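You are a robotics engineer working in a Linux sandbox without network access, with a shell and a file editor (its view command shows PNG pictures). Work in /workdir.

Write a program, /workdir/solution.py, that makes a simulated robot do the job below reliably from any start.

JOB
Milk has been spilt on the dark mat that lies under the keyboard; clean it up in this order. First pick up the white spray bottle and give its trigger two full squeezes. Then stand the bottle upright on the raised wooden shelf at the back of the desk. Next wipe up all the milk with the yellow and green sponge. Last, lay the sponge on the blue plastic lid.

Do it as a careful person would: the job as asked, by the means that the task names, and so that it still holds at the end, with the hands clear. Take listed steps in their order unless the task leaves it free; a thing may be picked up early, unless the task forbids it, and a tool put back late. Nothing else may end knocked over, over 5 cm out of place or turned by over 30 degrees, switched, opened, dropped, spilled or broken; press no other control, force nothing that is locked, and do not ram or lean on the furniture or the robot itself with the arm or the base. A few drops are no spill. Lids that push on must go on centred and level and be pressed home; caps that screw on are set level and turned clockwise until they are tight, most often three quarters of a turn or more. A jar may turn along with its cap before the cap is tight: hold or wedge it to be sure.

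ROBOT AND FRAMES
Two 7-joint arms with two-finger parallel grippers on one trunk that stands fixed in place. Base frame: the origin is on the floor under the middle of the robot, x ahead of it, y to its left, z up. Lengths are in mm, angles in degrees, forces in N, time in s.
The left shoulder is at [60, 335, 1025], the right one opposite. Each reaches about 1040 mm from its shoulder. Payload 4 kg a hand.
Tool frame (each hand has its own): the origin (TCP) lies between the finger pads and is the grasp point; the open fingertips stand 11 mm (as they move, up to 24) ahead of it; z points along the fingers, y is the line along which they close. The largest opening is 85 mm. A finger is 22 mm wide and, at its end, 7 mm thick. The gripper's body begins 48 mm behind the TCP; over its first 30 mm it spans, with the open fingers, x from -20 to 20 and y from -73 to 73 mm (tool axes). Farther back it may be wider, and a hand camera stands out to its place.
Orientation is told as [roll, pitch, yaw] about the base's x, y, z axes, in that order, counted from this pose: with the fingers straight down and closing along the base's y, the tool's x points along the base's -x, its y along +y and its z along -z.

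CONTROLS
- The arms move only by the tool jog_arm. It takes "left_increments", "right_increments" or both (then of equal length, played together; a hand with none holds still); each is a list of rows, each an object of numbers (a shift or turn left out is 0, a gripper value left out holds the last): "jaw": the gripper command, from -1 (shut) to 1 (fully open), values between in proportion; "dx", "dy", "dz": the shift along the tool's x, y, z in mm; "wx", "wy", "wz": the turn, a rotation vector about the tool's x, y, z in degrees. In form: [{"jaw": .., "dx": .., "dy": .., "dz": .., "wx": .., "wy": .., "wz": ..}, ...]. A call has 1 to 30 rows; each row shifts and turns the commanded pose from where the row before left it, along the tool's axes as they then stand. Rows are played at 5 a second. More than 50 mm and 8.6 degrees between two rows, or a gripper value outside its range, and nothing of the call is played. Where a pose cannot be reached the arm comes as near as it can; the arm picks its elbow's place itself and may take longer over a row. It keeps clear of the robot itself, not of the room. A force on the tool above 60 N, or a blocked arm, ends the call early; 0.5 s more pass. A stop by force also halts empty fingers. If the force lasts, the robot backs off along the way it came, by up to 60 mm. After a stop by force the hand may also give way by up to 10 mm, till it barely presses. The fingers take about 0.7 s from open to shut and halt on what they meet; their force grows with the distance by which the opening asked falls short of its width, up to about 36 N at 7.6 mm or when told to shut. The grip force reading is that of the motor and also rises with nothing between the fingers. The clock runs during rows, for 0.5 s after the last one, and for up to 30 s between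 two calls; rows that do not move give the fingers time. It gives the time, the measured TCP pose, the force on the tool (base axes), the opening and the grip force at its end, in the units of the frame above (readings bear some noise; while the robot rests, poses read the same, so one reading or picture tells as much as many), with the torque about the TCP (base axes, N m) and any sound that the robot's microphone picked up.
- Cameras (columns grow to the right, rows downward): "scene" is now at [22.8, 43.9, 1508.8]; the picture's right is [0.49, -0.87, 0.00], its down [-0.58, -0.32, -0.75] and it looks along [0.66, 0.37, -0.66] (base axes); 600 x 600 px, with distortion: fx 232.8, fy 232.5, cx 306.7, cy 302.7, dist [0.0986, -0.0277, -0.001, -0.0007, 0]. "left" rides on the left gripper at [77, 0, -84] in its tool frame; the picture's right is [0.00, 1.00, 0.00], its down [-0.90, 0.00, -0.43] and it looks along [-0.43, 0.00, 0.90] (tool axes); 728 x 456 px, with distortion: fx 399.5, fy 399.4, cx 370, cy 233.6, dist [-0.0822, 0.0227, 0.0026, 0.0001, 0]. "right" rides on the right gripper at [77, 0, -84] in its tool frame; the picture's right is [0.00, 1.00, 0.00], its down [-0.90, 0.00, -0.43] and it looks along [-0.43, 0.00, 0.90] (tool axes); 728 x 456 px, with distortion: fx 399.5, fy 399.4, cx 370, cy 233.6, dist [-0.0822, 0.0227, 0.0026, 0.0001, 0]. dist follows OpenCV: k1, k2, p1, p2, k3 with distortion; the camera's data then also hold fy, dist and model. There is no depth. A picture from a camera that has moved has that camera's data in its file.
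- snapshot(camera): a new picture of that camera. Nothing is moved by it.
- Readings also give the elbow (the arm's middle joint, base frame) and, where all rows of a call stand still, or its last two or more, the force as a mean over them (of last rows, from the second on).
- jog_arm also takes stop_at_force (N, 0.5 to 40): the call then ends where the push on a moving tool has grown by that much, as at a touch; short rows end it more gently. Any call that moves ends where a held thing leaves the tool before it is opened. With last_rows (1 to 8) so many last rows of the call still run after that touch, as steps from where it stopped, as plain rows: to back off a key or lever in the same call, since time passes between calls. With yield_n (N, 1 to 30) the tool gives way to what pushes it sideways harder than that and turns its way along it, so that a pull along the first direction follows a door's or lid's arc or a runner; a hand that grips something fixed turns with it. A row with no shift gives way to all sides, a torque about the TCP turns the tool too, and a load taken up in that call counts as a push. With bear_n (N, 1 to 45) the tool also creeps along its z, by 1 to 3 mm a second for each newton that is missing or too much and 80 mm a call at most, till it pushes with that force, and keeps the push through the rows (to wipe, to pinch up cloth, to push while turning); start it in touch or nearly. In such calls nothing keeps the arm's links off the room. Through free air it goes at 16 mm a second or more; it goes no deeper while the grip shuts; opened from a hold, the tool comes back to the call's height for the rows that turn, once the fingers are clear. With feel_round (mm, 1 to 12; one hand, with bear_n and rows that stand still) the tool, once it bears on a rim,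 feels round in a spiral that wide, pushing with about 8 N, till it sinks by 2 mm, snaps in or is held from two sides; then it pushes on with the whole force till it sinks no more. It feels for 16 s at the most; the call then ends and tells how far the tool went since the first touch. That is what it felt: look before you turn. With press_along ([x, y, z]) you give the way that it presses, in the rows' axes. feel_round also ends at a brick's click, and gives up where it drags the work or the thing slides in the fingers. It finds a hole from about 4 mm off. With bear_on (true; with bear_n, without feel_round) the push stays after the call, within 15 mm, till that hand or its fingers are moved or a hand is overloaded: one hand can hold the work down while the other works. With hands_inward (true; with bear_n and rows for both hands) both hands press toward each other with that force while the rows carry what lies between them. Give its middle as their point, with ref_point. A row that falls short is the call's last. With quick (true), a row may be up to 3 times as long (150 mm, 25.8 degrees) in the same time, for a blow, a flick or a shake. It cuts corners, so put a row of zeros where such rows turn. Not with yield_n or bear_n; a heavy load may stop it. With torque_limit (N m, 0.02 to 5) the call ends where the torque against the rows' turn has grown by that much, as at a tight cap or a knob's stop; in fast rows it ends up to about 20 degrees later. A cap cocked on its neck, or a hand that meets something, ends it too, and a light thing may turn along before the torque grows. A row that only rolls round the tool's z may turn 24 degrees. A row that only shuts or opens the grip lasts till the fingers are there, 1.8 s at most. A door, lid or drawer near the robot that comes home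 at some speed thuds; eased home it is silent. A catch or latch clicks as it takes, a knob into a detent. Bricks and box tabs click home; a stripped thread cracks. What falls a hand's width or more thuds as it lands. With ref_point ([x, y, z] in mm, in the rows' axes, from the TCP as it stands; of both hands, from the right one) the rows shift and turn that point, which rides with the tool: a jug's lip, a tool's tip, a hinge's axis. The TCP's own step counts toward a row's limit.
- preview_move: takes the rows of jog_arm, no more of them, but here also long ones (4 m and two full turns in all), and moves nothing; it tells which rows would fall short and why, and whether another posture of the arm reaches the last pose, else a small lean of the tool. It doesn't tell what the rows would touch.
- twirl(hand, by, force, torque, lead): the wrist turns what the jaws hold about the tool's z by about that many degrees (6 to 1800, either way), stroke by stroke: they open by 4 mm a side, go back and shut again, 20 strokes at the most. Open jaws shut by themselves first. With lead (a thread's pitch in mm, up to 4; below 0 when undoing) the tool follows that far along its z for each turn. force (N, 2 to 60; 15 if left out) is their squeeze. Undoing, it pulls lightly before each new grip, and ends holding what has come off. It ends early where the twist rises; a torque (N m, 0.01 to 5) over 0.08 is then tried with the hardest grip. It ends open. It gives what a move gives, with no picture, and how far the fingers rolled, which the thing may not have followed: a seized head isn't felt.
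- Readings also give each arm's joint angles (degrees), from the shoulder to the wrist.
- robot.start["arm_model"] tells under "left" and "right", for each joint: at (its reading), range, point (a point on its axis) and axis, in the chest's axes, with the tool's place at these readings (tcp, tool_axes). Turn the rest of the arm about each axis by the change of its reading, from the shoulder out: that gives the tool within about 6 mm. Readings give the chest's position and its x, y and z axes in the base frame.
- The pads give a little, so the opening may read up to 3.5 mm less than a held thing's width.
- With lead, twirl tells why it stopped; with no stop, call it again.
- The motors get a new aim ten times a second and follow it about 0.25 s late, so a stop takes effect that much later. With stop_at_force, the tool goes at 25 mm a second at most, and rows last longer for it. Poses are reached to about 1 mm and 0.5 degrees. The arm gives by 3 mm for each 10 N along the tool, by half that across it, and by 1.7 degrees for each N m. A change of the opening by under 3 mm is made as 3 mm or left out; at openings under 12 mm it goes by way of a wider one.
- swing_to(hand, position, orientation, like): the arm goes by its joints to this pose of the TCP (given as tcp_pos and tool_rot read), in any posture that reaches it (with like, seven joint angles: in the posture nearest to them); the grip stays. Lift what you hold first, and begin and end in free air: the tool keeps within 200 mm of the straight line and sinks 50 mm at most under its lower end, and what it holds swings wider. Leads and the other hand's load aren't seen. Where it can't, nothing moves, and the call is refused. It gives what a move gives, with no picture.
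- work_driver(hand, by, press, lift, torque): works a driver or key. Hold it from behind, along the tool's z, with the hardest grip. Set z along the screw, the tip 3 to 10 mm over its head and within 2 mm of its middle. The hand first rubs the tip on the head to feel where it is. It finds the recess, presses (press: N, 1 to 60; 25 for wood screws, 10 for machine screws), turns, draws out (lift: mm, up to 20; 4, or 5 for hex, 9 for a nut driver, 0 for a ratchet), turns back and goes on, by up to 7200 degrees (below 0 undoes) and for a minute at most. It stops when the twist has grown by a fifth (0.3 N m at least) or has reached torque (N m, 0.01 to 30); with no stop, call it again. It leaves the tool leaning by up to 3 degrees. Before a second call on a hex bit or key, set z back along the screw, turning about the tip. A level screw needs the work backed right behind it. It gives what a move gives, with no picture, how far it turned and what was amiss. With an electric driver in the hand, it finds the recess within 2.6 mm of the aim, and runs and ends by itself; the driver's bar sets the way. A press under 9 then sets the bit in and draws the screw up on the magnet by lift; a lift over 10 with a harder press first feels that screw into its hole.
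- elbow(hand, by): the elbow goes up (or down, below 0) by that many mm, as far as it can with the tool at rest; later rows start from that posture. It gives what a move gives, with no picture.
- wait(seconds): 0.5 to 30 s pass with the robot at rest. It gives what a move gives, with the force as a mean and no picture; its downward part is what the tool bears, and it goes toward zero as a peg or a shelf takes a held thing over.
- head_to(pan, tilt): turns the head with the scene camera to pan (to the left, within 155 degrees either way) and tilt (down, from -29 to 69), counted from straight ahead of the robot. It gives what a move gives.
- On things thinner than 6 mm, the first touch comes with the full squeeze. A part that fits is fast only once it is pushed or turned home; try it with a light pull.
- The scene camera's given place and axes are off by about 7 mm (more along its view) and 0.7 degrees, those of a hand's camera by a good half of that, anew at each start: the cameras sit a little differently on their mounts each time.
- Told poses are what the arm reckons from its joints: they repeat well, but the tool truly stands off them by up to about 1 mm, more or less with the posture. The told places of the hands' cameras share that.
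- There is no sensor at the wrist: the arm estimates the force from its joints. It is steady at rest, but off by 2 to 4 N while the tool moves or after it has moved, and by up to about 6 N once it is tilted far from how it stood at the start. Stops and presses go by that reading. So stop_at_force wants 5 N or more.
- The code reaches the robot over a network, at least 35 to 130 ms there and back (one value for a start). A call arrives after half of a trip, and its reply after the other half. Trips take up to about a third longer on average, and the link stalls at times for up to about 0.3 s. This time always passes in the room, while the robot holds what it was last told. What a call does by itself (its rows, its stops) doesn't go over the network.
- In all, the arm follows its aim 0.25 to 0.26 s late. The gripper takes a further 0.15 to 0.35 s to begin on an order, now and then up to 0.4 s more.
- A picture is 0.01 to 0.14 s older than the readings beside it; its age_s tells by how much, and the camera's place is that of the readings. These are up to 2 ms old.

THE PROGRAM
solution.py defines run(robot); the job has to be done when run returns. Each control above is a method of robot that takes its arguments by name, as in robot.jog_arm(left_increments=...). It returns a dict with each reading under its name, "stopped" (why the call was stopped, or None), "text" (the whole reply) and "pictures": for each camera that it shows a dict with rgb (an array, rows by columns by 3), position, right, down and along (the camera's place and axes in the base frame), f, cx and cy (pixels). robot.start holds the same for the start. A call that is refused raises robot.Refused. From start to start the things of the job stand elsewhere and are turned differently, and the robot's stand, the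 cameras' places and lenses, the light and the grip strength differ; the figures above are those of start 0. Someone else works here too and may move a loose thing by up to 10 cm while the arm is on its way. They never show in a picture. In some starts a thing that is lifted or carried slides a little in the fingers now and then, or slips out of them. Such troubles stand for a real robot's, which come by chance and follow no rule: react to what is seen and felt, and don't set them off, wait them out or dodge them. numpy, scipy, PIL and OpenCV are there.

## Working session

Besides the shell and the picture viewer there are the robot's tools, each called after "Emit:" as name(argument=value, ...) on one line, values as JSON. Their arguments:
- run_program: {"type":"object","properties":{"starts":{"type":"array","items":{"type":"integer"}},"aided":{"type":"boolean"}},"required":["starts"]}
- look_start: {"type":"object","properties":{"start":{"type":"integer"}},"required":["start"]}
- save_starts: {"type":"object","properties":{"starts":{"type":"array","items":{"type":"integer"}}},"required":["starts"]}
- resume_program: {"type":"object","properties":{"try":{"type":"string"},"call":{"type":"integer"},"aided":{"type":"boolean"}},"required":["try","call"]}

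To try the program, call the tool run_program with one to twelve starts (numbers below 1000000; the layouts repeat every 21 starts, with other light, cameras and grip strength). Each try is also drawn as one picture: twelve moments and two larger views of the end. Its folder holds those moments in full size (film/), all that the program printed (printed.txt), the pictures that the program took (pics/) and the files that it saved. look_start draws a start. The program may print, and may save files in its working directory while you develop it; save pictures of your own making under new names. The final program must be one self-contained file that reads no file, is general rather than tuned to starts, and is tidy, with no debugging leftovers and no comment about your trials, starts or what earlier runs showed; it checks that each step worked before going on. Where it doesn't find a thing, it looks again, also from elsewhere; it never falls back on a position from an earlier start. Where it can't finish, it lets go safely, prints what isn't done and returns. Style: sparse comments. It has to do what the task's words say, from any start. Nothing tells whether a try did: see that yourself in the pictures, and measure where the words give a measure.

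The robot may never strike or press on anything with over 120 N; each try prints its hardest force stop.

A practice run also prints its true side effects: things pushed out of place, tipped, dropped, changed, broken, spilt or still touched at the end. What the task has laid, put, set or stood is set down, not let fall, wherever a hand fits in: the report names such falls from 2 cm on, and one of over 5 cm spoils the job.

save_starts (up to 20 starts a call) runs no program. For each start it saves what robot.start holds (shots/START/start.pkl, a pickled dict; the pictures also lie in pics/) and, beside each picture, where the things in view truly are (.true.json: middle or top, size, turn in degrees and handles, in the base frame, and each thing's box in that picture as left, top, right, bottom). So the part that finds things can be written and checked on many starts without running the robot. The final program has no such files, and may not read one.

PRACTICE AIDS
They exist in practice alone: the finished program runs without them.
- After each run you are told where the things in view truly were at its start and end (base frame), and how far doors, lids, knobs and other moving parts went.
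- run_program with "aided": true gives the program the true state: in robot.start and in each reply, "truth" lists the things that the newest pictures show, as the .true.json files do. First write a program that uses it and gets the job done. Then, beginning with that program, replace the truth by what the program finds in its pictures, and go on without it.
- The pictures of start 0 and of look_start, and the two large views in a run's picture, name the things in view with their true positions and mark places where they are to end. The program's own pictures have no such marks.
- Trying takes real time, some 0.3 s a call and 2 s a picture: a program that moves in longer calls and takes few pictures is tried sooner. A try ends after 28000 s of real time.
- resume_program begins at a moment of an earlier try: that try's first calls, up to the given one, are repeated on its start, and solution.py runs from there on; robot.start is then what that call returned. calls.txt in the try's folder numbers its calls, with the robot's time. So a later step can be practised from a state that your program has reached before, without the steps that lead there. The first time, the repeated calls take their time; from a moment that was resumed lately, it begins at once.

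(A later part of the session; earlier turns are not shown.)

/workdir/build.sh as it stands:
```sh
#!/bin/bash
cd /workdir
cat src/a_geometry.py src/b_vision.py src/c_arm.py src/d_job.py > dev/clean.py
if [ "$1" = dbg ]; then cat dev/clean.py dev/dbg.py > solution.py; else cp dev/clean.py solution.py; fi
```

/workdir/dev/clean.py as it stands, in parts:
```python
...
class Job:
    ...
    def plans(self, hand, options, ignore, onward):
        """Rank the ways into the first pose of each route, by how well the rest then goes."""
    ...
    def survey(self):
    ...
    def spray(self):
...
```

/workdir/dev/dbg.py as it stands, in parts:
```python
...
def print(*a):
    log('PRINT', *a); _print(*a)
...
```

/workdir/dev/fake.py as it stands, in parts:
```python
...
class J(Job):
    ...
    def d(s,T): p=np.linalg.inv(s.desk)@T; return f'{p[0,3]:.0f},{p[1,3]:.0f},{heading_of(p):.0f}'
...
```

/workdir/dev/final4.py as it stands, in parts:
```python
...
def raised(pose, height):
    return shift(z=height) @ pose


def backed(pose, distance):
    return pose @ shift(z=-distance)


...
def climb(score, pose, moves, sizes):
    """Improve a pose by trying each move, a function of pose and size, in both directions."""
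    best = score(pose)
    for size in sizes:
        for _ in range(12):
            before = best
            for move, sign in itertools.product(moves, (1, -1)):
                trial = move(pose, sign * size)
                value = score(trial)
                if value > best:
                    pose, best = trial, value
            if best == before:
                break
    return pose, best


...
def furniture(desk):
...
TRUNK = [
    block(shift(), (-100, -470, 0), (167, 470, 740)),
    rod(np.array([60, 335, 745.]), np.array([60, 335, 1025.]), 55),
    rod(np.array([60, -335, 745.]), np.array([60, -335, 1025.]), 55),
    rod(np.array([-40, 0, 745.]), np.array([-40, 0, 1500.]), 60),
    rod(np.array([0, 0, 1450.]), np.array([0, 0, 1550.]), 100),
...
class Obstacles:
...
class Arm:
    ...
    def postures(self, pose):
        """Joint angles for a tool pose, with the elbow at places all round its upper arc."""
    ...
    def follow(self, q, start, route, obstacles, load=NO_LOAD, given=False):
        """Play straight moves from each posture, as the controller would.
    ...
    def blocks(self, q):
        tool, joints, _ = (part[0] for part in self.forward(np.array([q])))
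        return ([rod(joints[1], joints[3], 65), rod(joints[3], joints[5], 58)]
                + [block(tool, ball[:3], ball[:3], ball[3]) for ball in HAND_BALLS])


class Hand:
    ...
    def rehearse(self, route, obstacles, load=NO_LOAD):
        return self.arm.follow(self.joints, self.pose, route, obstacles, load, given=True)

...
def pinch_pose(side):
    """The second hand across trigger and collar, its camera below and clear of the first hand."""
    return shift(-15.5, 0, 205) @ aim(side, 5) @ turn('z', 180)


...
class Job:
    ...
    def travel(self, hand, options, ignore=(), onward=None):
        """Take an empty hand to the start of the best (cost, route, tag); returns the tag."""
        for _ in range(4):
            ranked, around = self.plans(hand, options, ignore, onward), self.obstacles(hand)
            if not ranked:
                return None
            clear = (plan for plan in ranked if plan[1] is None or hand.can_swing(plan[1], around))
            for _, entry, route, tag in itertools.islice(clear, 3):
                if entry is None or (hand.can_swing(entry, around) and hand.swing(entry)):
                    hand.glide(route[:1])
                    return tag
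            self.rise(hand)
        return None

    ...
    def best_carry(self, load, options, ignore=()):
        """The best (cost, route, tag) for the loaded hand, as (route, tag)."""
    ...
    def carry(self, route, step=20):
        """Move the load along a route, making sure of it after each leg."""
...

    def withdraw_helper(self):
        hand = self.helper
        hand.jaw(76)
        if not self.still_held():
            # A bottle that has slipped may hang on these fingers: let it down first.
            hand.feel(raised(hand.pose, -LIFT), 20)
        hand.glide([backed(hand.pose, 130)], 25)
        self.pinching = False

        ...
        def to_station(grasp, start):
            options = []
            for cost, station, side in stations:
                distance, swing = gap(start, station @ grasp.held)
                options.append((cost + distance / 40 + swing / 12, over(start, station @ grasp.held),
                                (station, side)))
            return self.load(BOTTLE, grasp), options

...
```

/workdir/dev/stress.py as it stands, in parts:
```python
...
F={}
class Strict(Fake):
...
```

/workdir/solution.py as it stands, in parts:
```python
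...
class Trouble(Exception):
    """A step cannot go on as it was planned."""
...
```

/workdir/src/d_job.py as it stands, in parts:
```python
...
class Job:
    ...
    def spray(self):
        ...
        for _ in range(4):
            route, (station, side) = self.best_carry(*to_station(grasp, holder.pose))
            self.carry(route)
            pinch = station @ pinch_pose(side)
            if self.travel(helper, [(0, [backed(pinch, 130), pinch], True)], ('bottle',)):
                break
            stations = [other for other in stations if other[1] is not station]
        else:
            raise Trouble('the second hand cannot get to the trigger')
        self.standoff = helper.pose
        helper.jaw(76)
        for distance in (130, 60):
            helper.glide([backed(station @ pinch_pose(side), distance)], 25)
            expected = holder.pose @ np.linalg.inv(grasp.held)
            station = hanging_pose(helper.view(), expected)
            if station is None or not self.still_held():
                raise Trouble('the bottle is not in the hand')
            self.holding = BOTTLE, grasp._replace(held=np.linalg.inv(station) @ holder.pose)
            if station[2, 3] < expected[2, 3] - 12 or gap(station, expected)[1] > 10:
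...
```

Emit:
run_program(starts=[7005,6030,6022,2019,5008])

```text
start 7005: the program ran to its end; ended at 333 s after 178 calls; force stops 0; side effects: none; picture: runs/045_start7005/film.png
truly, at the start (base frame, mm): spray bottle middle [516.0, 177.0, 840.0], turned -19.0 degrees; spray bottle trigger middle [481.0, 189.0, 930.0], turned to -0.0 degrees (shut 0.0, open 20.0); desk shelf top [849.0, 651.0, 915.0], turned -45.0 degrees; sponge middle [634.0, 296.0, 721.0]; box lid middle [474.0, 445.0, 717.0], turned 45.0 degrees
truly, at the end (base frame, mm): sponge middle [496.0, 420.0, 741.0]; box lid middle [474.0, 445.0, 717.0], turned 45.0 degrees
truly, parts that move: spray bottle trigger turns from 0 (shut) to 20 (open) degrees: -0 at the start, -0 to 20 on the way, -0 at the end; space key slides from 0 (shut) to 4 (open) mm: -0 at the start, -0 to -0 on the way, -0 at the end; second alt key slides from 0 (shut) to 4 (open) mm: -0 at the start, -0 to -0 on the way, -0 at the end; alt key slides from 0 (shut) to 4 (open) mm: -0 at the start, -0 to -0 on the way, -0 at the end; menu key slides from 0 (shut) to 4 (open) mm: -0 at the start, -0 to -0 on the way, -0 at the end; letter n key slides from 0 (shut) to 4 (open) mm: -0 at the start, -0 to -0 on the way, -0 at the end; letter m key slides from 0 (shut) to 4 (open) mm: -0 at the start, -0 to -0 on the way, -0 at the end; letter b key slides from 0 (shut) to 4 (open) mm: -0 at the start, -0 to -0 on the way, -0 at the end
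Trouble while squeezing the trigger twice: the left arm did not get there: stopped in row 4 (left hand): the held thing left the tool; the commanded pose is now the measured one.

start 6030: the program ran to its end; ended at 278 s after 141 calls; force stops 0; side effects: none; picture: runs/045_start6030/film.png
truly, at the start (base frame, mm): spray bottle middle [839.0, 370.0, 840.0], turned 44.0 degrees; spray bottle trigger middle [812.0, 344.0, 930.0], turned to -0.0 degrees (shut 0.0, open 20.0); sponge middle [618.0, 115.0, 721.0]; box lid middle [509.0, 410.0, 717.0], turned 45.0 degrees
truly, at the end (base frame, mm): sponge middle [555.0, 360.0, 741.0]; box lid middle [509.0, 410.0, 717.0], turned 45.0 degrees
truly, parts that move: spray bottle trigger turns from 0 (shut) to 20 (open) degrees: -0 at the start, -0 to 20 on the way, -0 at the end; loudspeaker volume knob turns from 0 (shut) to 270 (open) degrees: 0 at the start, 0 to 0 on the way, 0 at the end; control key slides from 0 (shut) to 4 (open) mm: -0 at the start, -0 to -0 on the way, -0 at the end; shift key slides from 0 (shut) to 4 (open) mm: -0 at the start, -0 to -0 on the way, -0 at the end; caps lock key slides from 0 (shut) to 4 (open) mm: -0 at the start, -0 to -0 on the way, -0 at the end; function key slides from 0 (shut) to 4 (open) mm: -0 at the start, -0 to -0 on the way, -0 at the end; tab key slides from 0 (shut) to 4 (open) mm: -0 at the start, -0 to -0 on the way, -0 at the end; tick key slides from 0 (shut) to 4 (open) mm: -0 at the start, -0 to -0 on the way, -0 at the end

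start 6022: the program ran to its end; ended at 282 s after 138 calls; force stops 0; side effects: none; picture: runs/045_start6022/film.png
truly, at the start (base frame, mm): spray bottle middle [667.0, 280.0, 840.0], turned -28.0 degrees; spray bottle trigger middle [635.0, 298.0, 930.0], turned to -0.0 degrees (shut 0.0, open 20.0); desk shelf top [849.0, 721.0, 915.0], turned -45.0 degrees; sponge middle [513.0, 210.0, 721.0]; box lid middle [474.0, 516.0, 717.0], turned 45.0 degrees
truly, at the end (base frame, mm): sponge middle [521.0, 468.0, 741.0]; box lid middle [474.0, 516.0, 717.0], turned 45.0 degrees
truly, parts that move: spray bottle trigger turns from 0 (shut) to 20 (open) degrees: -0 at the start, -0 to 20 on the way, -0 at the end; loudspeaker volume knob turns from 0 (shut) to 270 (open) degrees: 0 at the start, 0 to 0 on the way, 0 at the end; control key slides from 0 (shut) to 4 (open) mm: -0 at the start, -0 to -0 on the way, -0 at the end; shift key slides from 0 (shut) to 4 (open) mm: -0 at the start, -0 to -0 on the way, -0 at the end; function key slides from 0 (shut) to 4 (open) mm: -0 at the start, -0 to -0 on the way, -0 at the end; caps lock key slides from 0 (shut) to 4 (open) mm: -0 at the start, -0 to -0 on the way, -0 at the end; tab key slides from 0 (shut) to 4 (open) mm: -0 at the start, -0 to -0 on the way, -0 at the end; alt key slides from 0 (shut) to 4 (open) mm: -0 at the start, -0 to -0 on the way, -0 at the end

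start 2019: the program ran to its end; ended at 387 s after 201 calls; force stops 0; side effects: none; picture: runs/045_start2019/film.png
truly, at the start (base frame, mm): spray bottle middle [839.0, 370.0, 840.0], turned 44.0 degrees; spray bottle trigger middle [812.0, 345.0, 930.0], turned to -0.0 degrees (shut 0.0, open 20.0); desk shelf top [884.0, 616.0, 915.0], turned -45.0 degrees; sponge middle [618.0, 115.0, 721.0]; box lid middle [509.0, 410.0, 717.0], turned 45.0 degrees
truly, at the end (base frame, mm): sponge middle [529.0, 388.0, 741.0]; box lid middle [509.0, 410.0, 717.0], turned 45.0 degrees
truly, parts that move: spray bottle trigger turns from 0 (shut) to 20 (open) degrees: -0 at the start, -0 to 20 on the way, -0 at the end; loudspeaker volume knob turns from 0 (shut) to 270 (open) degrees: 0 at the start, 0 to 0 on the way, 0 at the end; space key slides from 0 (shut) to 4 (open) mm: -0 at the start, -0 to -0 on the way, -0 at the end; second alt key slides from 0 (shut) to 4 (open) mm: -0 at the start, -0 to -0 on the way, -0 at the end; alt key slides from 0 (shut) to 4 (open) mm: -0 at the start, -0 to -0 on the way, -0 at the end; letter n key slides from 0 (shut) to 4 (open) mm: -0 at the start, -0 to -0 on the way, -0 at the end; letter b key slides from 0 (shut) to 4 (open) mm: -0 at the start, -0 to -0 on the way, -0 at the end; menu key slides from 0 (shut) to 4 (open) mm: -0 at the start, -0 to -0 on the way, -0 at the end
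Trouble while squeezing the trigger twice: the left arm did not get there: stopped in row 4 (left hand): the held thing left the tool; the commanded pose is now the measured one.
Trouble while squeezing the trigger twice: the bottle has slid in the fingers.

start 5008: the program ran to its end; ended at 265 s after 136 calls; force stops 0; side effects: none; picture: runs/045_start5008/film.png
truly, at the start (base frame, mm): spray bottle middle [769.0, 514.0, 840.0], turned -166.0 degrees; sponge middle [706.0, 371.0, 721.0]; box lid middle [438.0, 622.0, 717.0], turned 45.0 degrees
truly, at the end (base frame, mm): sponge middle [507.0, 587.0, 742.0]; box lid middle [438.0, 622.0, 717.0], turned 45.0 degrees
truly, parts that move: spray bottle trigger turns from 0 (shut) to 20 (open) degrees: -0 at the start, -0 to 20 on the way, -0 at the end; loudspeaker volume knob turns from 0 (shut) to 270 (open) degrees: 0 at the start, 0 to 0 on the way, 0 at the end; control key slides from 0 (shut) to 4 (open) mm: -0 at the start, -0 to -0 on the way, -0 at the end; shift key slides from 0 (shut) to 4 (open) mm: -0 at the start, -0 to -0 on the way, -0 at the end; function key slides from 0 (shut) to 4 (open) mm: -0 at the start, -0 to -0 on the way, -0 at the end; caps lock key slides from 0 (shut) to 4 (open) mm: -0 at the start, -0 to -0 on the way, -0 at the end; tab key slides from 0 (shut) to 4 (open) mm: -0 at the start, -0 to -0 on the way, -0 at the end; letter z key slides from 0 (shut) to 4 (open) mm: -0 at the start, -0 to -0 on the way, -0 at the end
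```

```bash
cd /workdir; ./build.sh; md5sum solution.py; for s in 7005 2019; do echo == $s; grep -v GLIDE runs/045_start$s/log.txt | sed -n '/\] spray/,/\] shelve/p' | grep -v -E "snap|  jog_a r|swing" | cut -c1-175 | sed 's/|q.*//' | head -60; done; for s in 7005 6030 6022 2019 5008; do grep "spot bottle" runs/045_start$s/log.txt | tail -1; done
```

```text
241947c90dbeec8ed09ecd041e98a0af  solution.py
== 7005
[6 12s] spray
[6 12s] pick bottle
[7 16s]    jog_a l 11   [ 522.8  178.  1091.9] F [-0.6 -0.9 -0.4] w 85.2 g 0.1   
[8 18s]    jog_a l 6  jaw85 [ 522.6  178.1 1091.5] F [-0.7 -0.9 -0.3] w 85.2 g 0.1   
[10 19s] spot bottle [523.6 175.4 705. ] h-19 up0 
[11 21s]    jog_a l 4   [ 523.4  175.2 1022.4] F [0.1 0.4 0.7] w 85.2 g 0.1   
[13 22s] spot bottle [523.6 174.7 705. ] h-19 up0 
[14 23s]    jog_a l 2   [524.3 174.5 996.2] F [-0.8 -0.2 -0.4] w 85.2 g 0.0   
[15 25s]    jog_a l 7 {'stop_at_force': 12}  [523.7 175.1 962.2] F [0.6 0.9 0.8] w 85.2 g 0.0   
[16 28s]    jog_a l 6  jaw0 [523.5 174.9 962.5] F [-0.7 -0.1 -0.1] w 24.0 g 21.0   
[17 29s]    jog_a l 4   [ 523.   175.1 1010.8] F [ 0.3  0.1 -1.5] w 0.0 g 16.2 STOP stopped in row 4 (left hand): the held thing left the tool; the commanded pose is now the m
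[17 29s] PRINT Trouble while squeezing the trigger twice: the left arm did not get there: stopped in row 4 (left hand): the held thing left the tool; the commanded pose is now
[17 29s] let_go
[17 29s] park right
[18 30s] PRINT recheck [(0.0, 16.5), (85.2, 0.1)]
[19 32s] PRINT recheck [(0.0, 16.9), (85.2, 0.1)]
[19 32s] release
[20 34s]    jog_a l 6  jaw85 [ 523.   175.1 1010.7] F [ 0.3  0.1 -1.4] w 85.2 g 0.1   
[21 36s]    jog_a l 6   [ 522.3  175.6 1140.8] F [ 1.1  0.9 -2.5] w 85.2 g 0.0   
[23 37s] spot bottle [522.4 175.1 705. ] h-20 up0 
[23 37s] spray
[23 37s] pick bottle
[24 40s]    jog_a l 2   [ 522.7  175.1 1092.6] F [ 0.5 -0.1 -1.5] w 85.2 g 0.0   
[25 41s]    jog_a l 6  jaw85 [ 522.8  175.2 1092.7] F [ 0.5 -0.1 -1.9] w 85.2 g 0.0   
[27 42s] spot bottle [522.4 175.1 705. ] h-17 up0 
[28 44s]    jog_a l 4   [ 522.5  175.5 1021.5] F [ 0.  -0.6 -0.4] w 85.2 g 0.0   
[30 45s] spot bottle [522.6 174.6 705. ] h-18 up0 
[31 46s]    jog_a l 2   [521.9 173.9 996.9] F [ 0.3  0.2 -1. ] w 85.2 g 0.0   
[32 48s]    jog_a l 7 {'stop_at_force': 12}  [523.8 174.9 961.5] F [0.7 0.6 0.6] w 85.2 g 0.1   
[33 51s]    jog_a l 6  jaw0 [523.7 174.8 961.5] F [0.5 0.1 0.6] w 24.0 g 20.5   
[34 53s]    jog_a l 5   [ 522.8  174.6 1010.3] F [-0.9  0.2 -8.6] w 24.0 g 20.7   
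[35 60s]    jog_a l 30   [ 602.3  234.7 1010.9] F [ -0.2   0.1 -10.1] w 24.0 g 21.3   
[36 60s]    jog_a l 1   [ 605.6  239.6 1009. ] F [ 0.5 -0.7 -8.9] w 24.0 g 21.0   
[45 77s] hanging ('[611.7 232.8 741.5] h133 up1', 'vs expected', array([  5.5,  -5.8, -10.6]), np.float64(0.5)) true None
[48 79s] hanging ('[613.3 231.1 741.7] h133 up1', 'vs expected', array([  7.1,  -7.6, -10.5]), np.float64(1.0)) true None
[49 81s] squeeze
[54 90s] squeeze
[63 103s] hanging ('[614.9 229.3 741.7] h133 up2', 'vs expected', array([ 1.6, -1.7,  0.1]), np.float64(0.5)) true None
[63 103s] park right
[68 116s] place
[69 117s]    jog_a l 1   [ 604.9  239.4 1020.6] F [ 0.1  0.4 -9.1] w 24.0 g 20.7   
[70 118s]    jog_a l 2   [ 596.4  207.4 1021.7] F [ 0.6  1.  -8.6] w 24.0 g 21.2   
[70 118s] touch_down
[71 123s]    jog_a l 25 {'stop_at_force': 5}  [594.8 208.4 972.7] F [ 0.7  0.3 -6.5] w 24.0 g 20.4 STOP stopped in row 23 (left hand): the force on the tool changed by as much
[71 123s] release
[72 126s]    jog_a l 6  jaw85 [594.5 208.1 973. ] F [ 0.2  0.9 -1.1] w 85.2 g 0.1   
[73 128s]    jog_a l 6   [ 597.  205. 1103.] F [ 0.9  1.1 -0.7] w 85.2 g 0.1   
[75 129s] spot bottle [591.8 209.  705. ] h126 up0 
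[75 129s] shelve
== 2019
[10 24s] spray
[10 24s] pick bottle
[11 29s]    jog_a l 13   [ 785.1  312.7 1061.1] F [-2.2 -0.5  3.5] w 85.1 g 0.2   
[12 31s]    jog_a l 6  jaw85 [ 785.1  312.7 1061.1] F [-1.4 -0.4  3.4] w 85.1 g 0.0   
[14 32s] spot bottle [839.5 373.2 705. ] h43 up0 
[15 34s]    jog_a l 4   [ 810.6  345.9 1007.7] F [-1.   0.   4.5] w 85.1 g 0.0   
[17 35s] spot bottle [839.  372.7 705. ] h44 up0 
[18 36s]    jog_a l 2   [821.3 356.5 988. ] F [-2.2  1.2  1.8] w 85.1 g 0.2   
[19 38s]    jog_a l 7 {'stop_at_force': 12}  [838.4 371.4 962.2] F [-1.7  1.   4.3] w 85.1 g 0.3   
[20 41s]    jog_a l 6  jaw0 [838.4 371.5 962.3] F [-1.9  0.2  5.8] w 24.1 g 22.9   
[21 42s]    jog_a l 4   [ 838.3  372.3 1010. ] F [-1.5  1.4  1.4] w 0.0 g 19.2 STOP stopped in row 4 (left hand): the held thing left the tool; the commanded pose is now the m
[21 42s] PRINT Trouble while squeezing the trigger twice: the left arm did not get there: stopped in row 4 (left hand): the held thing left the tool; the commanded pose is now
[21 42s] let_go
[21 42s] park right
[22 44s] PRINT recheck [(0.0, 19.5), (85.1, 0.0)]
[23 45s] PRINT recheck [(0.0, 20.1), (85.1, 0.0)]
[23 45s] release
[24 48s]    jog_a l 6  jaw85 [ 838.3  372.5 1009.7] F [-1.6  0.1  2.9] w 84.8 g 0.0   
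[25 49s]    jog_a l 6   [ 778.2  313.7 1110.1] F [-1.3  1.2  3.8] w 84.8 g 0.1   
[27 50s] spot bottle [836.  376.6 705. ] h44 up0 
[27 50s] spray
[27 50s] pick bottle
[28 52s]    jog_a l 2   [ 774.7  316.6 1060.6] F [-1.3 -0.9  3. ] w 84.8 g 0.2   
[29 54s]    jog_a l 6  jaw85 [ 774.9  317.4 1060.8] F [-1.  -1.2  3.5] w 84.8 g 0.2   
[31 55s] spot bottle [836.2 376.1 705. ] h44 up0 
[32 57s]    jog_a l 4   [ 808.2  348.5 1007.9] F [-0.9  1.1  3.2] w 84.8 g 0.0   
[34 58s] spot bottle [836.2 376.1 705. ] h45 up0 
[35 59s]    jog_a l 2   [819.9 359.2 988.1] F [-1.9  0.3  2.2] w 84.8 g 0.0   
[36 61s]    jog_a l 7 {'stop_at_force': 12}  [834.8 375.5 962. ] F [-2.4  1.7  2.4] w 84.8 g 0.1   
[37 64s]    jog_a l 6  jaw0 [835.2 375.1 961.9] F [-0.2 -1.1  1.2] w 24.1 g 24.0   
[38 66s]    jog_a l 4   [ 835.5  374.9 1010.3] F [-1.3  0.8 -6.1] w 24.1 g 24.2   
[39 67s]    jog_a l 1   [ 835.1  375.2 1028.5] F [-1.6 -0.4 -6.2] w 24.1 g 23.9   
[40 72s]    jog_a l 18   [ 485.2  362.2 1031.2] F [-1.3  0.7 -5.2] w 24.1 g 24.2   
[41 74s]    jog_a l 5   [ 578.6  355.3 1029.2] F [-1.   0.3 -5.6] w 24.1 g 23.2   
[42 77s]    jog_a l 7   [ 443.8  319.6 1028.3] F [-2.1  0.3 -6. ] w 24.1 g 24.1   
[43 78s]    jog_a l 4   [ 485.1  362.2 1029.9] F [-2.  -1.6 -7.6] w 24.1 g 23.4   
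[48 88s] hanging ('[477.9 370.8 758.6] h133 up2', 'vs expected', array([ -6.1,   6.5, -14.9]), np.float64(1.5)) true None
[48 88s] PRINT Trouble while squeezing the trigger twice: the bottle has slid in the fingers.
[48 88s] let_go
[50 91s] park right
[51 96s] place
[52 100s]    jog_a l 14   [ 665.6  266.1 1030.3] F [-1.8  0.  -6.4] w 24.1 g 24.2   
[53 100s]    jog_a l 1   [ 664.6  264.9 1024.5] F [-0.1  0.4 -5.2] w 24.1 g 23.5   
[53 100s] touch_down
[54 106s]    jog_a l 24 {'stop_at_force': 5}  [664.8 265.9 974.2] F [-2.8  0.1 -3.3] w 24.1 g 23.6 STOP stopped in row 23 (left hand): the force on the tool changed by as much
[54 106s] release
[55 108s]    jog_a l 6  jaw85 [664.7 265.7 974. ] F [-1.   1.   2.2] w 85.1 g 0.1   
[56 110s]    jog_a l 6   [ 630.2  192.5 1076.7] F [-0.3  0.2  3.7] w 85.1 g 0.1   
[58 111s] spot bottle [662.1 268.  705. ] h65 up0 
[58 111s] spray
[58 111s] pick bottle
[59 114s]    jog_a l 6   [ 661.9  268.2 1092.5] F [ 0.5 -1.8  0.2] w 85.1 g 0.1   
[60 116s]    jog_a l 6  jaw85 [ 661.8  267.9 1091.5] F [-0.9  0.9  2.8] w 85.1 g 0.0   
[62 117s] spot bottle [662.4 269.3 705. ] h66 up0 
[63 118s]    jog_a l 4   [ 662.6  269.7 1022.9] F [ 0.  -1.8  2.9] w 85.1 g 0.1   
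[65 120s] spot bottle [663.1 269.3 705. ] h66 up0 
[66 121s]    jog_a l 2   [662.1 269.3 997.2] F [ 0.6 -0.5  1.4] w 85.1 g 0.0   
[67 123s]    jog_a l 8 {'stop_at_force': 12}  [663.2 269.2 961.5] F [-1.6  1.   2.2] w 85.1 g 0.0   
[68 126s]    jog_a l 6  jaw0 [663.4 269.3 961.9] F [-0.4  1.1  2.5] w 24.1 g 23.9   
[69 127s]    jog_a l 5   [ 663.2  269.5 1009. ] F [ 1.   1.5 -7.6] w 24.1 g 23.7   
[101 184s] spot bottle [839.2 656.5 915. ] h-176 up0 
[73 143s] spot bottle [870.  618.1 915. ] h102 up0 
[75 148s] spot bottle [809.5 696.6 915. ] h-174 up0 
[132 246s] spot bottle [873.2 628.5 915. ] h106 up0 
[69 131s] spot bottle [792.1 821.8 915. ] h-135 up0 
```

```bash
cd /workdir; sed -n '/^\[39 /,/^\[48 /p' runs/045_start2019/log.txt | grep -v GLIDE | cut -c1-170 | head -24; cat > dev/st2.py <<'EOF'
import sys
exec(open('/workdir/dev/stress.py').read().split("def one(a):")[0])
_travel=Job.travel
def travel(s,hand,options,ignore=(),onward=None):
    r=_travel(s,hand,options,ignore,onward)
    if hand is s.helper and s.holding and len(options)==1 and not r:
        b=s.where.pop('bottle'); n=len(s.plans(hand,options,ignore,onward)); s.where['bottle']=b
        s.robot.log.append(f'NOWAY({s.d(b)} plans with {len(s.plans(hand,options,ignore,onward))} without {n})')
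    return r
Job.travel=travel
def one(a):
    F.clear(); F['kind']='none'
    r=Strict(*a[:2]); job=F['job']=J(r)
    try: job.survey(); job.spray()
    except Trouble as e: r.log.append(f'TROUBLE {e}')
    return f'{a} '+' '.join(r.log)
if __name__=='__main__':
    import multiprocessing as mp
    with mp.Pool(2) as p:
        for x in p.imap(one,eval(sys.argv[1])): print(x,flush=True)
EOF
timeout 560 python3 dev/st2.py "[(i,s) for s in range(0,8) for i in range(21)]" > dev/s4.txt; wc -l dev/s4.txt; grep -E "NOWAY|TROUBLE" dev/s4.txt | cut -c1-330
```

```text
[39 67s]    jog_a l 1   [ 835.1  375.2 1028.5] F [-1.6 -0.4 -6.2] w 24.1 g 23.9   |q [ 24  56  50  43 -13  62 -44]
[40 72s]    jog_a l 18   [ 485.2  362.2 1031.2] F [-1.3  0.7 -5.2] w 24.1 g 24.2   |q [ 52  50  76  79  -8  90 -94]
[41 74s]    jog_a l 5   [ 578.6  355.3 1029.2] F [-1.   0.3 -5.6] w 24.1 g 23.2   |q [ 43  55  70  60 -10  94 -91]
[42 77s]    jog_a l 7   [ 443.8  319.6 1028.3] F [-2.1  0.3 -6. ] w 24.1 g 24.1   |q [  58   50   78   81  -10   95 -102]
[43 78s]    jog_a l 4   [ 485.1  362.2 1029.9] F [-2.  -1.6 -7.6] w 24.1 g 23.4   |q [  42   55   76   67  -14  105 -106]
[44 84s]    jog_a r 21   [402.  263.4 989.5] F [-1.6  0.7 -0.2] w 85.1 g 0.1   |q [ 58  49 -21 115 150  78  22]
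[45 87s]    jog_a r 6  jaw76 [400.4 263.8 988.8] F [-1.4 -0.2  0.3] w 76.6 g 0.1   |q [ 58  49 -21 115 150  78  22]
[46 87s]    jog_a r 1   [401.2 262.9 989.5] F [-1.3 -0.3 -0.6] w 76.6 g 0.0   |q [ 58  49 -21 116 150  78  22]
[48 88s]    snap right trigger None
0 dev/s4.txtTraceback (most recent call last):
  File "/workdir/dev/st2.py", line 2, in <module>
    exec(open('/workdir/dev/stress.py').read().split("def one(a):")[0])
    ~~~~^^^^^^^^^^^^^^^^^^^^^^^^^^^^^^^^^^^^^^^^^^^^^^^^^^^^^^^^^^^^^^^
  File "<string>", line 2
    src=open('/workdir/dev/fake.py').read().split("
                                                  ^
SyntaxError: unterminated string literal (detected at line 2)
```

```bash
cd /workdir; sed -i '2s/.*/exec(open("\/workdir\/dev\/stress.py").read().split("\\ndef one(a):")[0])/' dev/st2.py; timeout 560 python3 dev/st2.py "[(i,s) for s in range(0,8) for i in range(21)]" > dev/s4.txt; wc -l dev/s4.txt; grep -E "NOWAY|TROUBLE" dev/s4.txt | cut -c1-330
```

```text
168 dev/s4.txt
(0, 0) b(0,60) NOWAY(10,-240,53 plans with 0 without 0) ST[-50,-240,65 miss -20] >-80,-260,40
(3, 0) b(0,50) NOWAY(-50,-20,67 plans with 0 without 0) NOWAY(10,-90,59 plans with 0 without 0) NOWAY(-110,-20,74 plans with 0 without 0) ST[-50,-20,87 miss 0] >10,-215,20
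(7, 0) b(0,75) NOWAY(10,-240,53 plans with 0 without 0) ST[-50,-240,65 miss -20] >-35,-260,40
(14, 0) b(0,50) NOWAY(10,-90,59 plans with 0 without 0) ST[-50,-20,67 miss -20] >-35,-215,20
(16, 0) b(0,75) NOWAY(10,-240,53 plans with 0 without 0) ST[-50,-240,65 miss -20] >-35,-260,60
(17, 0) b(0,60) NOWAY(10,-240,53 plans with 0 without 0) ST[-50,-240,65 miss -20] >10,-260,40
(18, 0) b(0,75) NOWAY(10,-240,53 plans with 0 without 0) ST[-50,-240,65 miss -20] >-35,-215,20
(0, 2) B[ 181. -245.] S[-201. -298.] b(0,60) NOWAY(10,-240,53 plans with 0 without 0) ST[-50,-240,65 miss -20] >-35,-260,40
(1, 2) B[ 152. -298.] S[-106. -285.] b(0,60) NOWAY(10,-240,53 plans with 0 without 0) ST[10,-90,79 miss 0] >10,-215,20
(13, 2) B[ 176. -374.] S[   2. -216.] b(0,60) NOWAY(70,-90,71 plans with 0 without 0) ST[10,-90,79 miss 0] >-125,-260,40
(17, 2) B[  88. -235.] S[-189. -232.] b(0,50) NOWAY(10,-240,53 plans with 0 without 0) NOWAY(70,-90,71 plans with 0 without 0) NOWAY(70,-20,74 plans with 0 without 0) ST[10,-90,79 miss 0] >-35,-260,40
(3, 3) B[ 172. -242.] S[-123. -232.] b(0,60) NOWAY(10,-90,59 plans with 0 without 0) ST[-50,-20,67 miss -20] >10,-260,20
(7, 3) B[  -4. -281.] S[-168. -346.] b(0,60) NOWAY(10,-240,53 plans with 0 without 0) ST[-50,-240,65 miss -20] >-125,-215,20
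(10, 3) B[ 167. -285.] S[ -59. -342.] b(0,60) NOWAY(-50,-240,65 plans with 0 without 0) ST[-110,-240,78 miss -20] >-170,-260,60
(13, 3) B[ 211. -262.] S[   0. -236.] b(0,60) NOWAY(70,-20,74 plans with 0 without 0) NOWAY(70,-90,71 plans with 0 without 0) ST[10,-90,79 miss 0] >-170,-260,40
(17, 3) B[ 186. -316.] S[-160. -331.] b(0,50) NOWAY(10,-240,53 plans with 0 without 0) NOWAY(70,-90,71 plans with 0 without 0) NOWAY(70,-20,74 plans with 0 without 0) ST[10,-90,79 miss 0] >-80,-215,20
(18, 3) B[ 147. -292.] S[-202. -235.] b(0,60) NOWAY(10,-240,53 plans with 0 without 0) ST[-50,-240,65 miss -20] >-80,-260,40
(5, 4) B[  72. -310.] S[-199. -258.] b(180,90) NOWAY(10,-90,79 plans with 0 without 0) ST[-50,-20,87 miss 0] >-35,-260,100
(11, 4) B[  89. -227.] S[-166. -225.] b(0,75) NOWAY(10,-240,53 plans with 0 without 0) ST[-50,-240,65 miss -20] >-35,-260,60
(16, 4) B[  -6. -274.] S[-200. -226.] b(0,75) NOWAY(10,-240,53 plans with 0 without 0) ST[-50,-240,65 miss -20] >-80,-260,60
(17, 4) B[ 210. -296.] S[-154. -244.] b(0,60) NOWAY(10,-240,53 plans with 0 without 0) ST[-50,-240,65 miss -20] >10,-260,40
(3, 5) B[ 174. -278.] S[ -90. -247.] nopick b(0,40) >55,-260,-120 b(0,60) NOWAY(10,-90,59 plans with 0 without 0) ST[-50,-20,67 miss -20] >55,-215,20
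(7, 5) B[ -60. -324.] S[-185. -226.] b(0,75) NOWAY(10,-240,53 plans with 0 without 0) ST[-50,-240,65 miss -20] >-35,-260,40
(8, 5) B[  37. -296.] S[-202. -300.] b(0,60) NOWAY(10,-90,59 plans with 0 without 0) ST[-50,-20,67 miss -20] >-80,-215,20
(10, 5) B[ 100. -350.] S[ -52. -368.] b(0,60) NOWAY(-50,-240,65 plans with 0 without 0) ST[-110,-240,78 miss -20] >-170,-260,60
(18, 5) B[ 112. -309.] S[ -88. -266.] b(0,60) NOWAY(10,-240,53 plans with 0 without 0) ST[10,-90,79 miss 0] >55,-215,20
(0, 6) B[  75. -293.] S[-151. -369.] b(0,60) NOWAY(10,-240,53 plans with 0 without 0) ST[-50,-240,65 miss -20] >-125,-215,20
(7, 6) B[ -19. -279.] S[-169. -264.] b(0,60) NOWAY(10,-240,53 plans with 0 without 0) ST[-50,-240,65 miss -20] >-35,-260,40
(18, 6) B[  91. -264.] S[-120. -245.] b(0,60) NOWAY(10,-240,53 plans with 0 without 0) ST[10,-90,79 miss 0] >-170,-350,20
(0, 7) B[ 104. -273.] S[-176. -311.] b(0,75) NOWAY(10,-240,53 plans with 0 without 0) ST[-50,-240,65 miss -20] >-35,-260,40
(10, 7) B[ 161. -310.] S[ -41. -323.] b(0,50) NOWAY(-50,-90,87 plans with 0 without 0) NOWAY(-50,-240,65 plans with 0 without 0) ST[-110,-240,78 miss -20] >-170,-260,60
(11, 7) B[  -5. -269.] S[-159. -305.] b(0,75) NOWAY(10,-240,53 plans with 0 without 0) ST[-50,-240,65 miss -20] >-35,-260,60
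```

```bash
cd /workdir; python3 - <<'EOF'
from dev.ed import *
sub(D,'''    def withdraw_helper(self):''','''    def leaves_room(self, route, pinch):
        """Whether the second hand can get to the trigger once the first has gone this way."""
        holder, arm, start = self.holder, self.helper.arm, backed(pinch, 130)
        q = holder.rehearse(route, self.obstacles(holder))[0][0]
        obstacles = Obstacles(TRUNK + furniture(self.desk) + holder.arm.blocks(q))
        return np.isfinite(arm.follow(arm.postures(start), start, [pinch], obstacles)[1]).any()

    def withdraw_helper(self):''')
sub(D,'''        for _ in range(4):
            route, (station, side) = self.best_carry(*to_station(grasp, holder.pose))
            self.carry(route)
            pinch = station @ pinch_pose(side)
            if self.travel(helper, [(0, [backed(pinch, 130), pinch], True)], ('bottle',)):
                break
''','''        for _ in range(12):
            route, (station, side) = self.best_carry(*to_station(grasp, holder.pose))
            pinch = station @ pinch_pose(side)
            if self.leaves_room(route, pinch):
                self.carry(route)
                if self.travel(helper, [(0, [backed(pinch, 130), pinch], True)], ('bottle',)):
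                    break
''')
EOF
./build.sh; cp dev/final4.py solution.py; timeout 560 python3 dev/st2.py "[(i,s) for s in range(0,8) for i in range(21)]" > dev/s5.txt; wc -l dev/s5.txt; grep -E "NOWAY|TROUBLE|SHORT|HIT" dev/s5.txt | cut -c1-330; grep -o "miss -\?[0-9]*" dev/s5.txt | sort | uniq -c
```

```text
168 dev/s5.txt
(0, 0) b(0,60) NOWAY(10,-240,53 plans with 0 without 0) ST[-50,-240,65 miss -20] >-80,-260,40
(3, 0) b(0,50) NOWAY(-50,-90,67 plans with 0 without 0) ST[-50,-20,87 miss 0] >10,-215,20
(7, 0) b(0,75) NOWAY(10,-240,53 plans with 0 without 0) ST[-50,-240,65 miss -20] >-35,-260,40
(14, 0) b(0,50) NOWAY(10,-90,59 plans with 0 without 0) ST[-50,-20,67 miss -20] >-35,-215,20
(16, 0) b(0,75) NOWAY(10,-240,53 plans with 0 without 0) ST[-50,-240,65 miss -20] >-35,-260,60
(17, 0) b(0,60) NOWAY(10,-240,53 plans with 0 without 0) ST[-50,-240,65 miss -20] >10,-260,40
(18, 0) b(0,75) NOWAY(10,-240,53 plans with 0 without 0) ST[-50,-240,65 miss -20] >-35,-215,20
(0, 2) B[ 181. -245.] S[-201. -298.] b(0,60) NOWAY(10,-240,53 plans with 0 without 0) ST[-50,-240,65 miss -20] >-35,-260,40
(1, 2) B[ 152. -298.] S[-106. -285.] b(0,60) NOWAY(10,-240,53 plans with 0 without 0) ST[10,-90,79 miss 0] >10,-215,20
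(13, 2) B[ 176. -374.] S[   2. -216.] b(0,60) NOWAY(70,-90,71 plans with 0 without 0) ST[10,-90,79 miss 0] >-125,-260,40
(17, 2) B[  88. -235.] S[-189. -232.] b(0,50) NOWAY(10,-240,53 plans with 0 without 0) ST[10,-90,79 miss 0] >-35,-260,40
(7, 3) B[  -4. -281.] S[-168. -346.] b(0,60) NOWAY(10,-240,53 plans with 0 without 0) ST[-50,-240,65 miss -20] >-125,-215,20
(10, 3) B[ 167. -285.] S[ -59. -342.] b(0,60) NOWAY(-50,-240,65 plans with 0 without 0) ST[-110,-240,78 miss -20] >-170,-260,60
(13, 3) B[ 211. -262.] S[   0. -236.] b(0,60) NOWAY(70,-90,71 plans with 0 without 0) ST[10,-90,79 miss 0] >-170,-260,40
(17, 3) B[ 186. -316.] S[-160. -331.] b(0,50) NOWAY(10,-240,53 plans with 0 without 0) ST[10,-90,79 miss 0] >-80,-215,20
(18, 3) B[ 147. -292.] S[-202. -235.] b(0,60) NOWAY(10,-240,53 plans with 0 without 0) ST[-50,-240,65 miss -20] >-80,-260,40
(5, 4) B[  72. -310.] S[-199. -258.] b(180,90) NOWAY(10,-90,79 plans with 0 without 0) ST[-50,-20,87 miss 0] >-35,-260,100
(11, 4) B[  89. -227.] S[-166. -225.] b(0,75) NOWAY(10,-240,53 plans with 0 without 0) ST[-50,-240,65 miss -20] >-35,-260,60
(16, 4) B[  -6. -274.] S[-200. -226.] b(0,75) NOWAY(10,-240,53 plans with 0 without 0) ST[-50,-240,65 miss -20] >-80,-260,60
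(17, 4) B[ 210. -296.] S[-154. -244.] b(0,60) NOWAY(10,-240,53 plans with 0 without 0) ST[-50,-240,65 miss -20] >10,-260,40
(3, 5) B[ 174. -278.] S[ -90. -247.] nopick b(0,40) >55,-260,-120 b(0,60) NOWAY(10,-90,59 plans with 0 without 0) ST[-50,-20,67 miss -20] >55,-215,20
(7, 5) B[ -60. -324.] S[-185. -226.] b(0,75) NOWAY(10,-240,53 plans with 0 without 0) ST[-50,-240,65 miss -20] >-35,-260,40
(8, 5) B[  37. -296.] S[-202. -300.] b(0,60) NOWAY(-170,-90,63 plans with 0 without 0) ST[-50,-20,67 miss -20] >-80,-215,20
(10, 5) B[ 100. -350.] S[ -52. -368.] b(0,60) NOWAY(-50,-240,65 plans with 0 without 0) ST[-110,-240,78 miss -20] >-170,-260,60
(18, 5) B[ 112. -309.] S[ -88. -266.] b(0,60) NOWAY(10,-240,53 plans with 0 without 0) ST[10,-90,79 miss 0] >55,-215,20
(0, 6) B[  75. -293.] S[-151. -369.] b(0,60) NOWAY(10,-240,53 plans with 0 without 0) ST[-50,-240,65 miss -20] >-125,-215,20
(7, 6) B[ -19. -279.] S[-169. -264.] b(0,60) NOWAY(10,-240,53 plans with 0 without 0) ST[-50,-240,65 miss -20] >-35,-260,40
(18, 6) B[  91. -264.] S[-120. -245.] b(0,60) NOWAY(10,-240,53 plans with 0 without 0) ST[10,-90,79 miss 0] >-170,-350,20
(0, 7) B[ 104. -273.] S[-176. -311.] b(0,75) NOWAY(10,-240,53 plans with 0 without 0) ST[-50,-240,65 miss -20] >-35,-260,40
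(10, 7) B[ 161. -310.] S[ -41. -323.] b(0,50) NOWAY(-170,-20,101 plans with 0 without 0) ST[-110,-240,78 miss -20] >-170,-260,60
(11, 7) B[  -5. -269.] S[-159. -305.] b(0,75) NOWAY(10,-240,53 plans with 0 without 0) ST[-50,-240,65 miss -20] >-35,-260,60
      1 miss -0
      1 miss -120
     37 miss -20
    124 miss 0
      5 miss 20
```

```bash
cd /workdir; timeout 575 python3 dev/stress.py "[(i,0,k) for k in ('none','slide1','slides','drop2') for i in range(21)]+[(i,9,'slide2') for i in range(21)]" > dev/s3.txt; wc -l dev/s3.txt; grep -E "TROUBLE|SHORT|HIT" dev/s3.txt | cut -c1-520; grep -o "RETRY([^)]*)" dev/s3.txt | sort | uniq -c
```

```text
105 dev/s3.txt
    105 RETRY(the bottle has slid in the fingers)
     21 RETRY(the bottle is not in the hand)
```

```bash
cd /workdir; python3 - <<'EOF'
from dev.ed import *
sub(D,'''        holder, arm, start = self.holder, self.helper.arm, backed(pinch, 130)
        q = holder.rehearse(route, self.obstacles(holder))[0][0]
        obstacles = Obstacles(TRUNK + furniture(self.desk) + holder.arm.blocks(q))
        return np.isfinite(arm.follow(arm.postures(start), start, [pinch], obstacles)[1]).any()
''','''        holder, arm, standoff = self.holder, self.helper.arm, backed(pinch, 130)
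        q = holder.rehearse(route, self.obstacles(holder))[0][0]
        obstacles = Obstacles(TRUNK + furniture(self.desk) + holder.arm.blocks(q))
        top = raised(standoff, 90)
        return np.isfinite(arm.follow(arm.postures(top), top, [standoff, pinch], obstacles)[1]).any()
''')
EOF
./build.sh; cp dev/final4.py solution.py; timeout 560 python3 dev/st2.py "[(i,s) for s in range(0,8) for i in range(21)]" > dev/s5.txt; wc -l dev/s5.txt; grep -E "NOWAY|TROUBLE|SHORT|HIT" dev/s5.txt | cut -c1-330; grep -o "miss -\?[0-9]*" dev/s5.txt | sort | uniq -c;  grep -o "miss -\?[0-9]*" dev/s4.txt | sort | uniq -c
```

```text
168 dev/s5.txt
      1 miss -0
      2 miss -120
     35 miss -20
      1 miss -40
    122 miss 0
      1 miss 100
      6 miss 20
      1 miss -0
      1 miss -120
     37 miss -20
    124 miss 0
      5 miss 20
```

```bash
cd /workdir; grep -E "miss (-120|100|-40)" dev/s5.txt | cut -c1-200; python3 - <<'EOF'
from dev.ed import *
sub(D,'''        holder, arm, standoff = self.holder, self.helper.arm, backed(pinch, 130)
        q = holder.rehearse(route, self.obstacles(holder))[0][0]
        obstacles = Obstacles(TRUNK + furniture(self.desk) + holder.arm.blocks(q))
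        top = raised(standoff, 90)
        return np.isfinite(arm.follow(arm.postures(top), top, [standoff, pinch], obstacles)[1]).any()
''','''        holder, helper, way_in = self.holder, self.helper, [backed(pinch, 130), pinch]
        q = holder.rehearse(route, self.obstacles(holder))[0][0]
        obstacles = Obstacles(TRUNK + furniture(self.desk) + holder.arm.blocks(q))
        top = raised(way_in[0], 90)
        swung = helper.arm.follow(helper.arm.postures(top), top, way_in, obstacles)[1]
        return np.isfinite([*swung, *helper.rehearse(way_in, obstacles)[1]]).any()
''')
EOF
./build.sh; cp dev/final4.py solution.py; timeout 560 python3 dev/st2.py "[(i,s) for s in range(0,8) for i in range(21)]" > dev/s5.txt; wc -l dev/s5.txt; grep -E "NOWAY|TROUBLE|SHORT|HIT" dev/s5.txt | cut -c1-330; grep -o "miss -\?[0-9]*" dev/s5.txt | sort | uniq -c; grep -E "miss (-120|100|-40)" dev/s5.txt | cut -c1-200
```

```text
(17, 2) B[  88. -235.] S[-189. -232.] b(0,50) ST[-170,-340,-141 miss 100] >-170,-350,-160
(1, 5) B[ 162. -288.] S[ -91. -264.] b(0,50) ST[70,-340,-70 miss -120] >55,-260,-120
(3, 5) B[ 174. -278.] S[ -90. -247.] nopick b(0,40) >55,-260,-120 b(0,60) ST[70,-290,-63 miss -120] >55,-260,-120
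(8, 5) B[  37. -296.] S[-202. -300.] b(0,60) ST[-170,-20,61 miss -40] >-80,-215,20
168 dev/s5.txt
      1 miss -0
      2 miss -120
     37 miss -20
      1 miss -40
    120 miss 0
      1 miss 100
      6 miss 20
(17, 2) B[  88. -235.] S[-189. -232.] b(0,50) ST[-170,-340,-141 miss 100] >-170,-350,-160
(1, 5) B[ 162. -288.] S[ -91. -264.] b(0,50) ST[70,-340,-70 miss -120] >55,-260,-120
(3, 5) B[ 174. -278.] S[ -90. -247.] nopick b(0,40) >55,-260,-120 b(0,60) ST[70,-290,-63 miss -120] >55,-260,-120
(8, 5) B[  37. -296.] S[-202. -300.] b(0,60) ST[-170,-20,61 miss -40] >-80,-215,20
```

```bash
cd /workdir; python3 - <<'EOF'
from dev.ed import *
sub(D,'''        for _ in range(12):
            route, (station, side) = self.best_carry''','''        while True:
            route, (station, side) = self.best_carry''')
sub(D,'''        else:
            raise Trouble('the second hand cannot get to the trigger')
''','')
EOF
./build.sh; cp solution.py dev/final6.py; md5sum solution.py; sed -n '/    def spray/,/    def is_shelved/p' src/d_job.py; timeout 500 python3 dev/stress.py "[(i,0,k) for k in ('none','slide1','drop2') for i in range(21)]" > dev/s3.txt; wc -l dev/s3.txt; grep -E "TROUBLE|SHORT|HIT" dev/s3.txt | cut -c1-520; grep -o "RETRY([^)]*)" dev/s3.txt | sort | uniq -c; grep -o "miss -\?[0-9]*" dev/s3.txt | sort | uniq -c; awk 'length>110' solution.py | wc -l
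```

```text
4dd8f865c530bb0e8890d5a589a95eca  solution.py
    def spray(self):
        if self.squeezes == 2:
            return
        stations, holder, helper = self.stations(), self.holder, self.helper

        def to_station(grasp, start):
            options = []
            for cost, station, side in stations:
                distance, swing = gap(start, station @ grasp.held)
                options.append((cost + distance / 40 + swing / 12, over(start, station @ grasp.held),
                                (station, side)))
            return self.load(BOTTLE, grasp), options

        self.take(BOTTLE, HEAD_GRASPS, to_station)
        grasp = self.holding[1]
        while True:
            route, (station, side) = self.best_carry(*to_station(grasp, holder.pose))
            pinch = station @ pinch_pose(side)
            if self.leaves_room(route, pinch):
                self.carry(route)
                if self.travel(helper, [(0, [backed(pinch, 130), pinch], True)], ('bottle',)):
                    break
            stations = [other for other in stations if other[1] is not station]
        self.standoff = helper.pose
        helper.jaw(76)
        for distance in (130, 60):
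            helper.glide([backed(station @ pinch_pose(side), distance)], 25)
            expected = holder.pose @ np.linalg.inv(grasp.held)
            station = hanging_pose(helper.view(), expected)
            if station is None or not self.still_held():
                raise Trouble('the bottle is not in the hand')
            self.holding = BOTTLE, grasp._replace(held=np.linalg.inv(station) @ holder.pose)
            if station[2, 3] < expected[2, 3] - 12 or gap(station, expected)[1] > 10:
                raise Trouble('the bottle has slid in the fingers')
        pinch = station @ pinch_pose(side)
        helper.glide([pinch], 12)
        while self.squeezes < 2:
            if not self.still_held():
                raise Trouble('the bottle is not in the hand')
            self.squeeze(pinch, side)
        self.withdraw_helper()
        station = hanging_pose(helper.view(), station)
        if station is not None:
            self.holding = BOTTLE, grasp._replace(held=np.linalg.inv(station) @ holder.pose)
        self.park(helper)
        self.place(self.free_spots(BOTTLE))

    def is_shelved(self):
63 dev/s3.txt
     21 RETRY(the bottle has slid in the fingers)
     21 RETRY(the bottle is not in the hand)
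      1 miss -0
     11 miss -20
     51 miss 0
0
```

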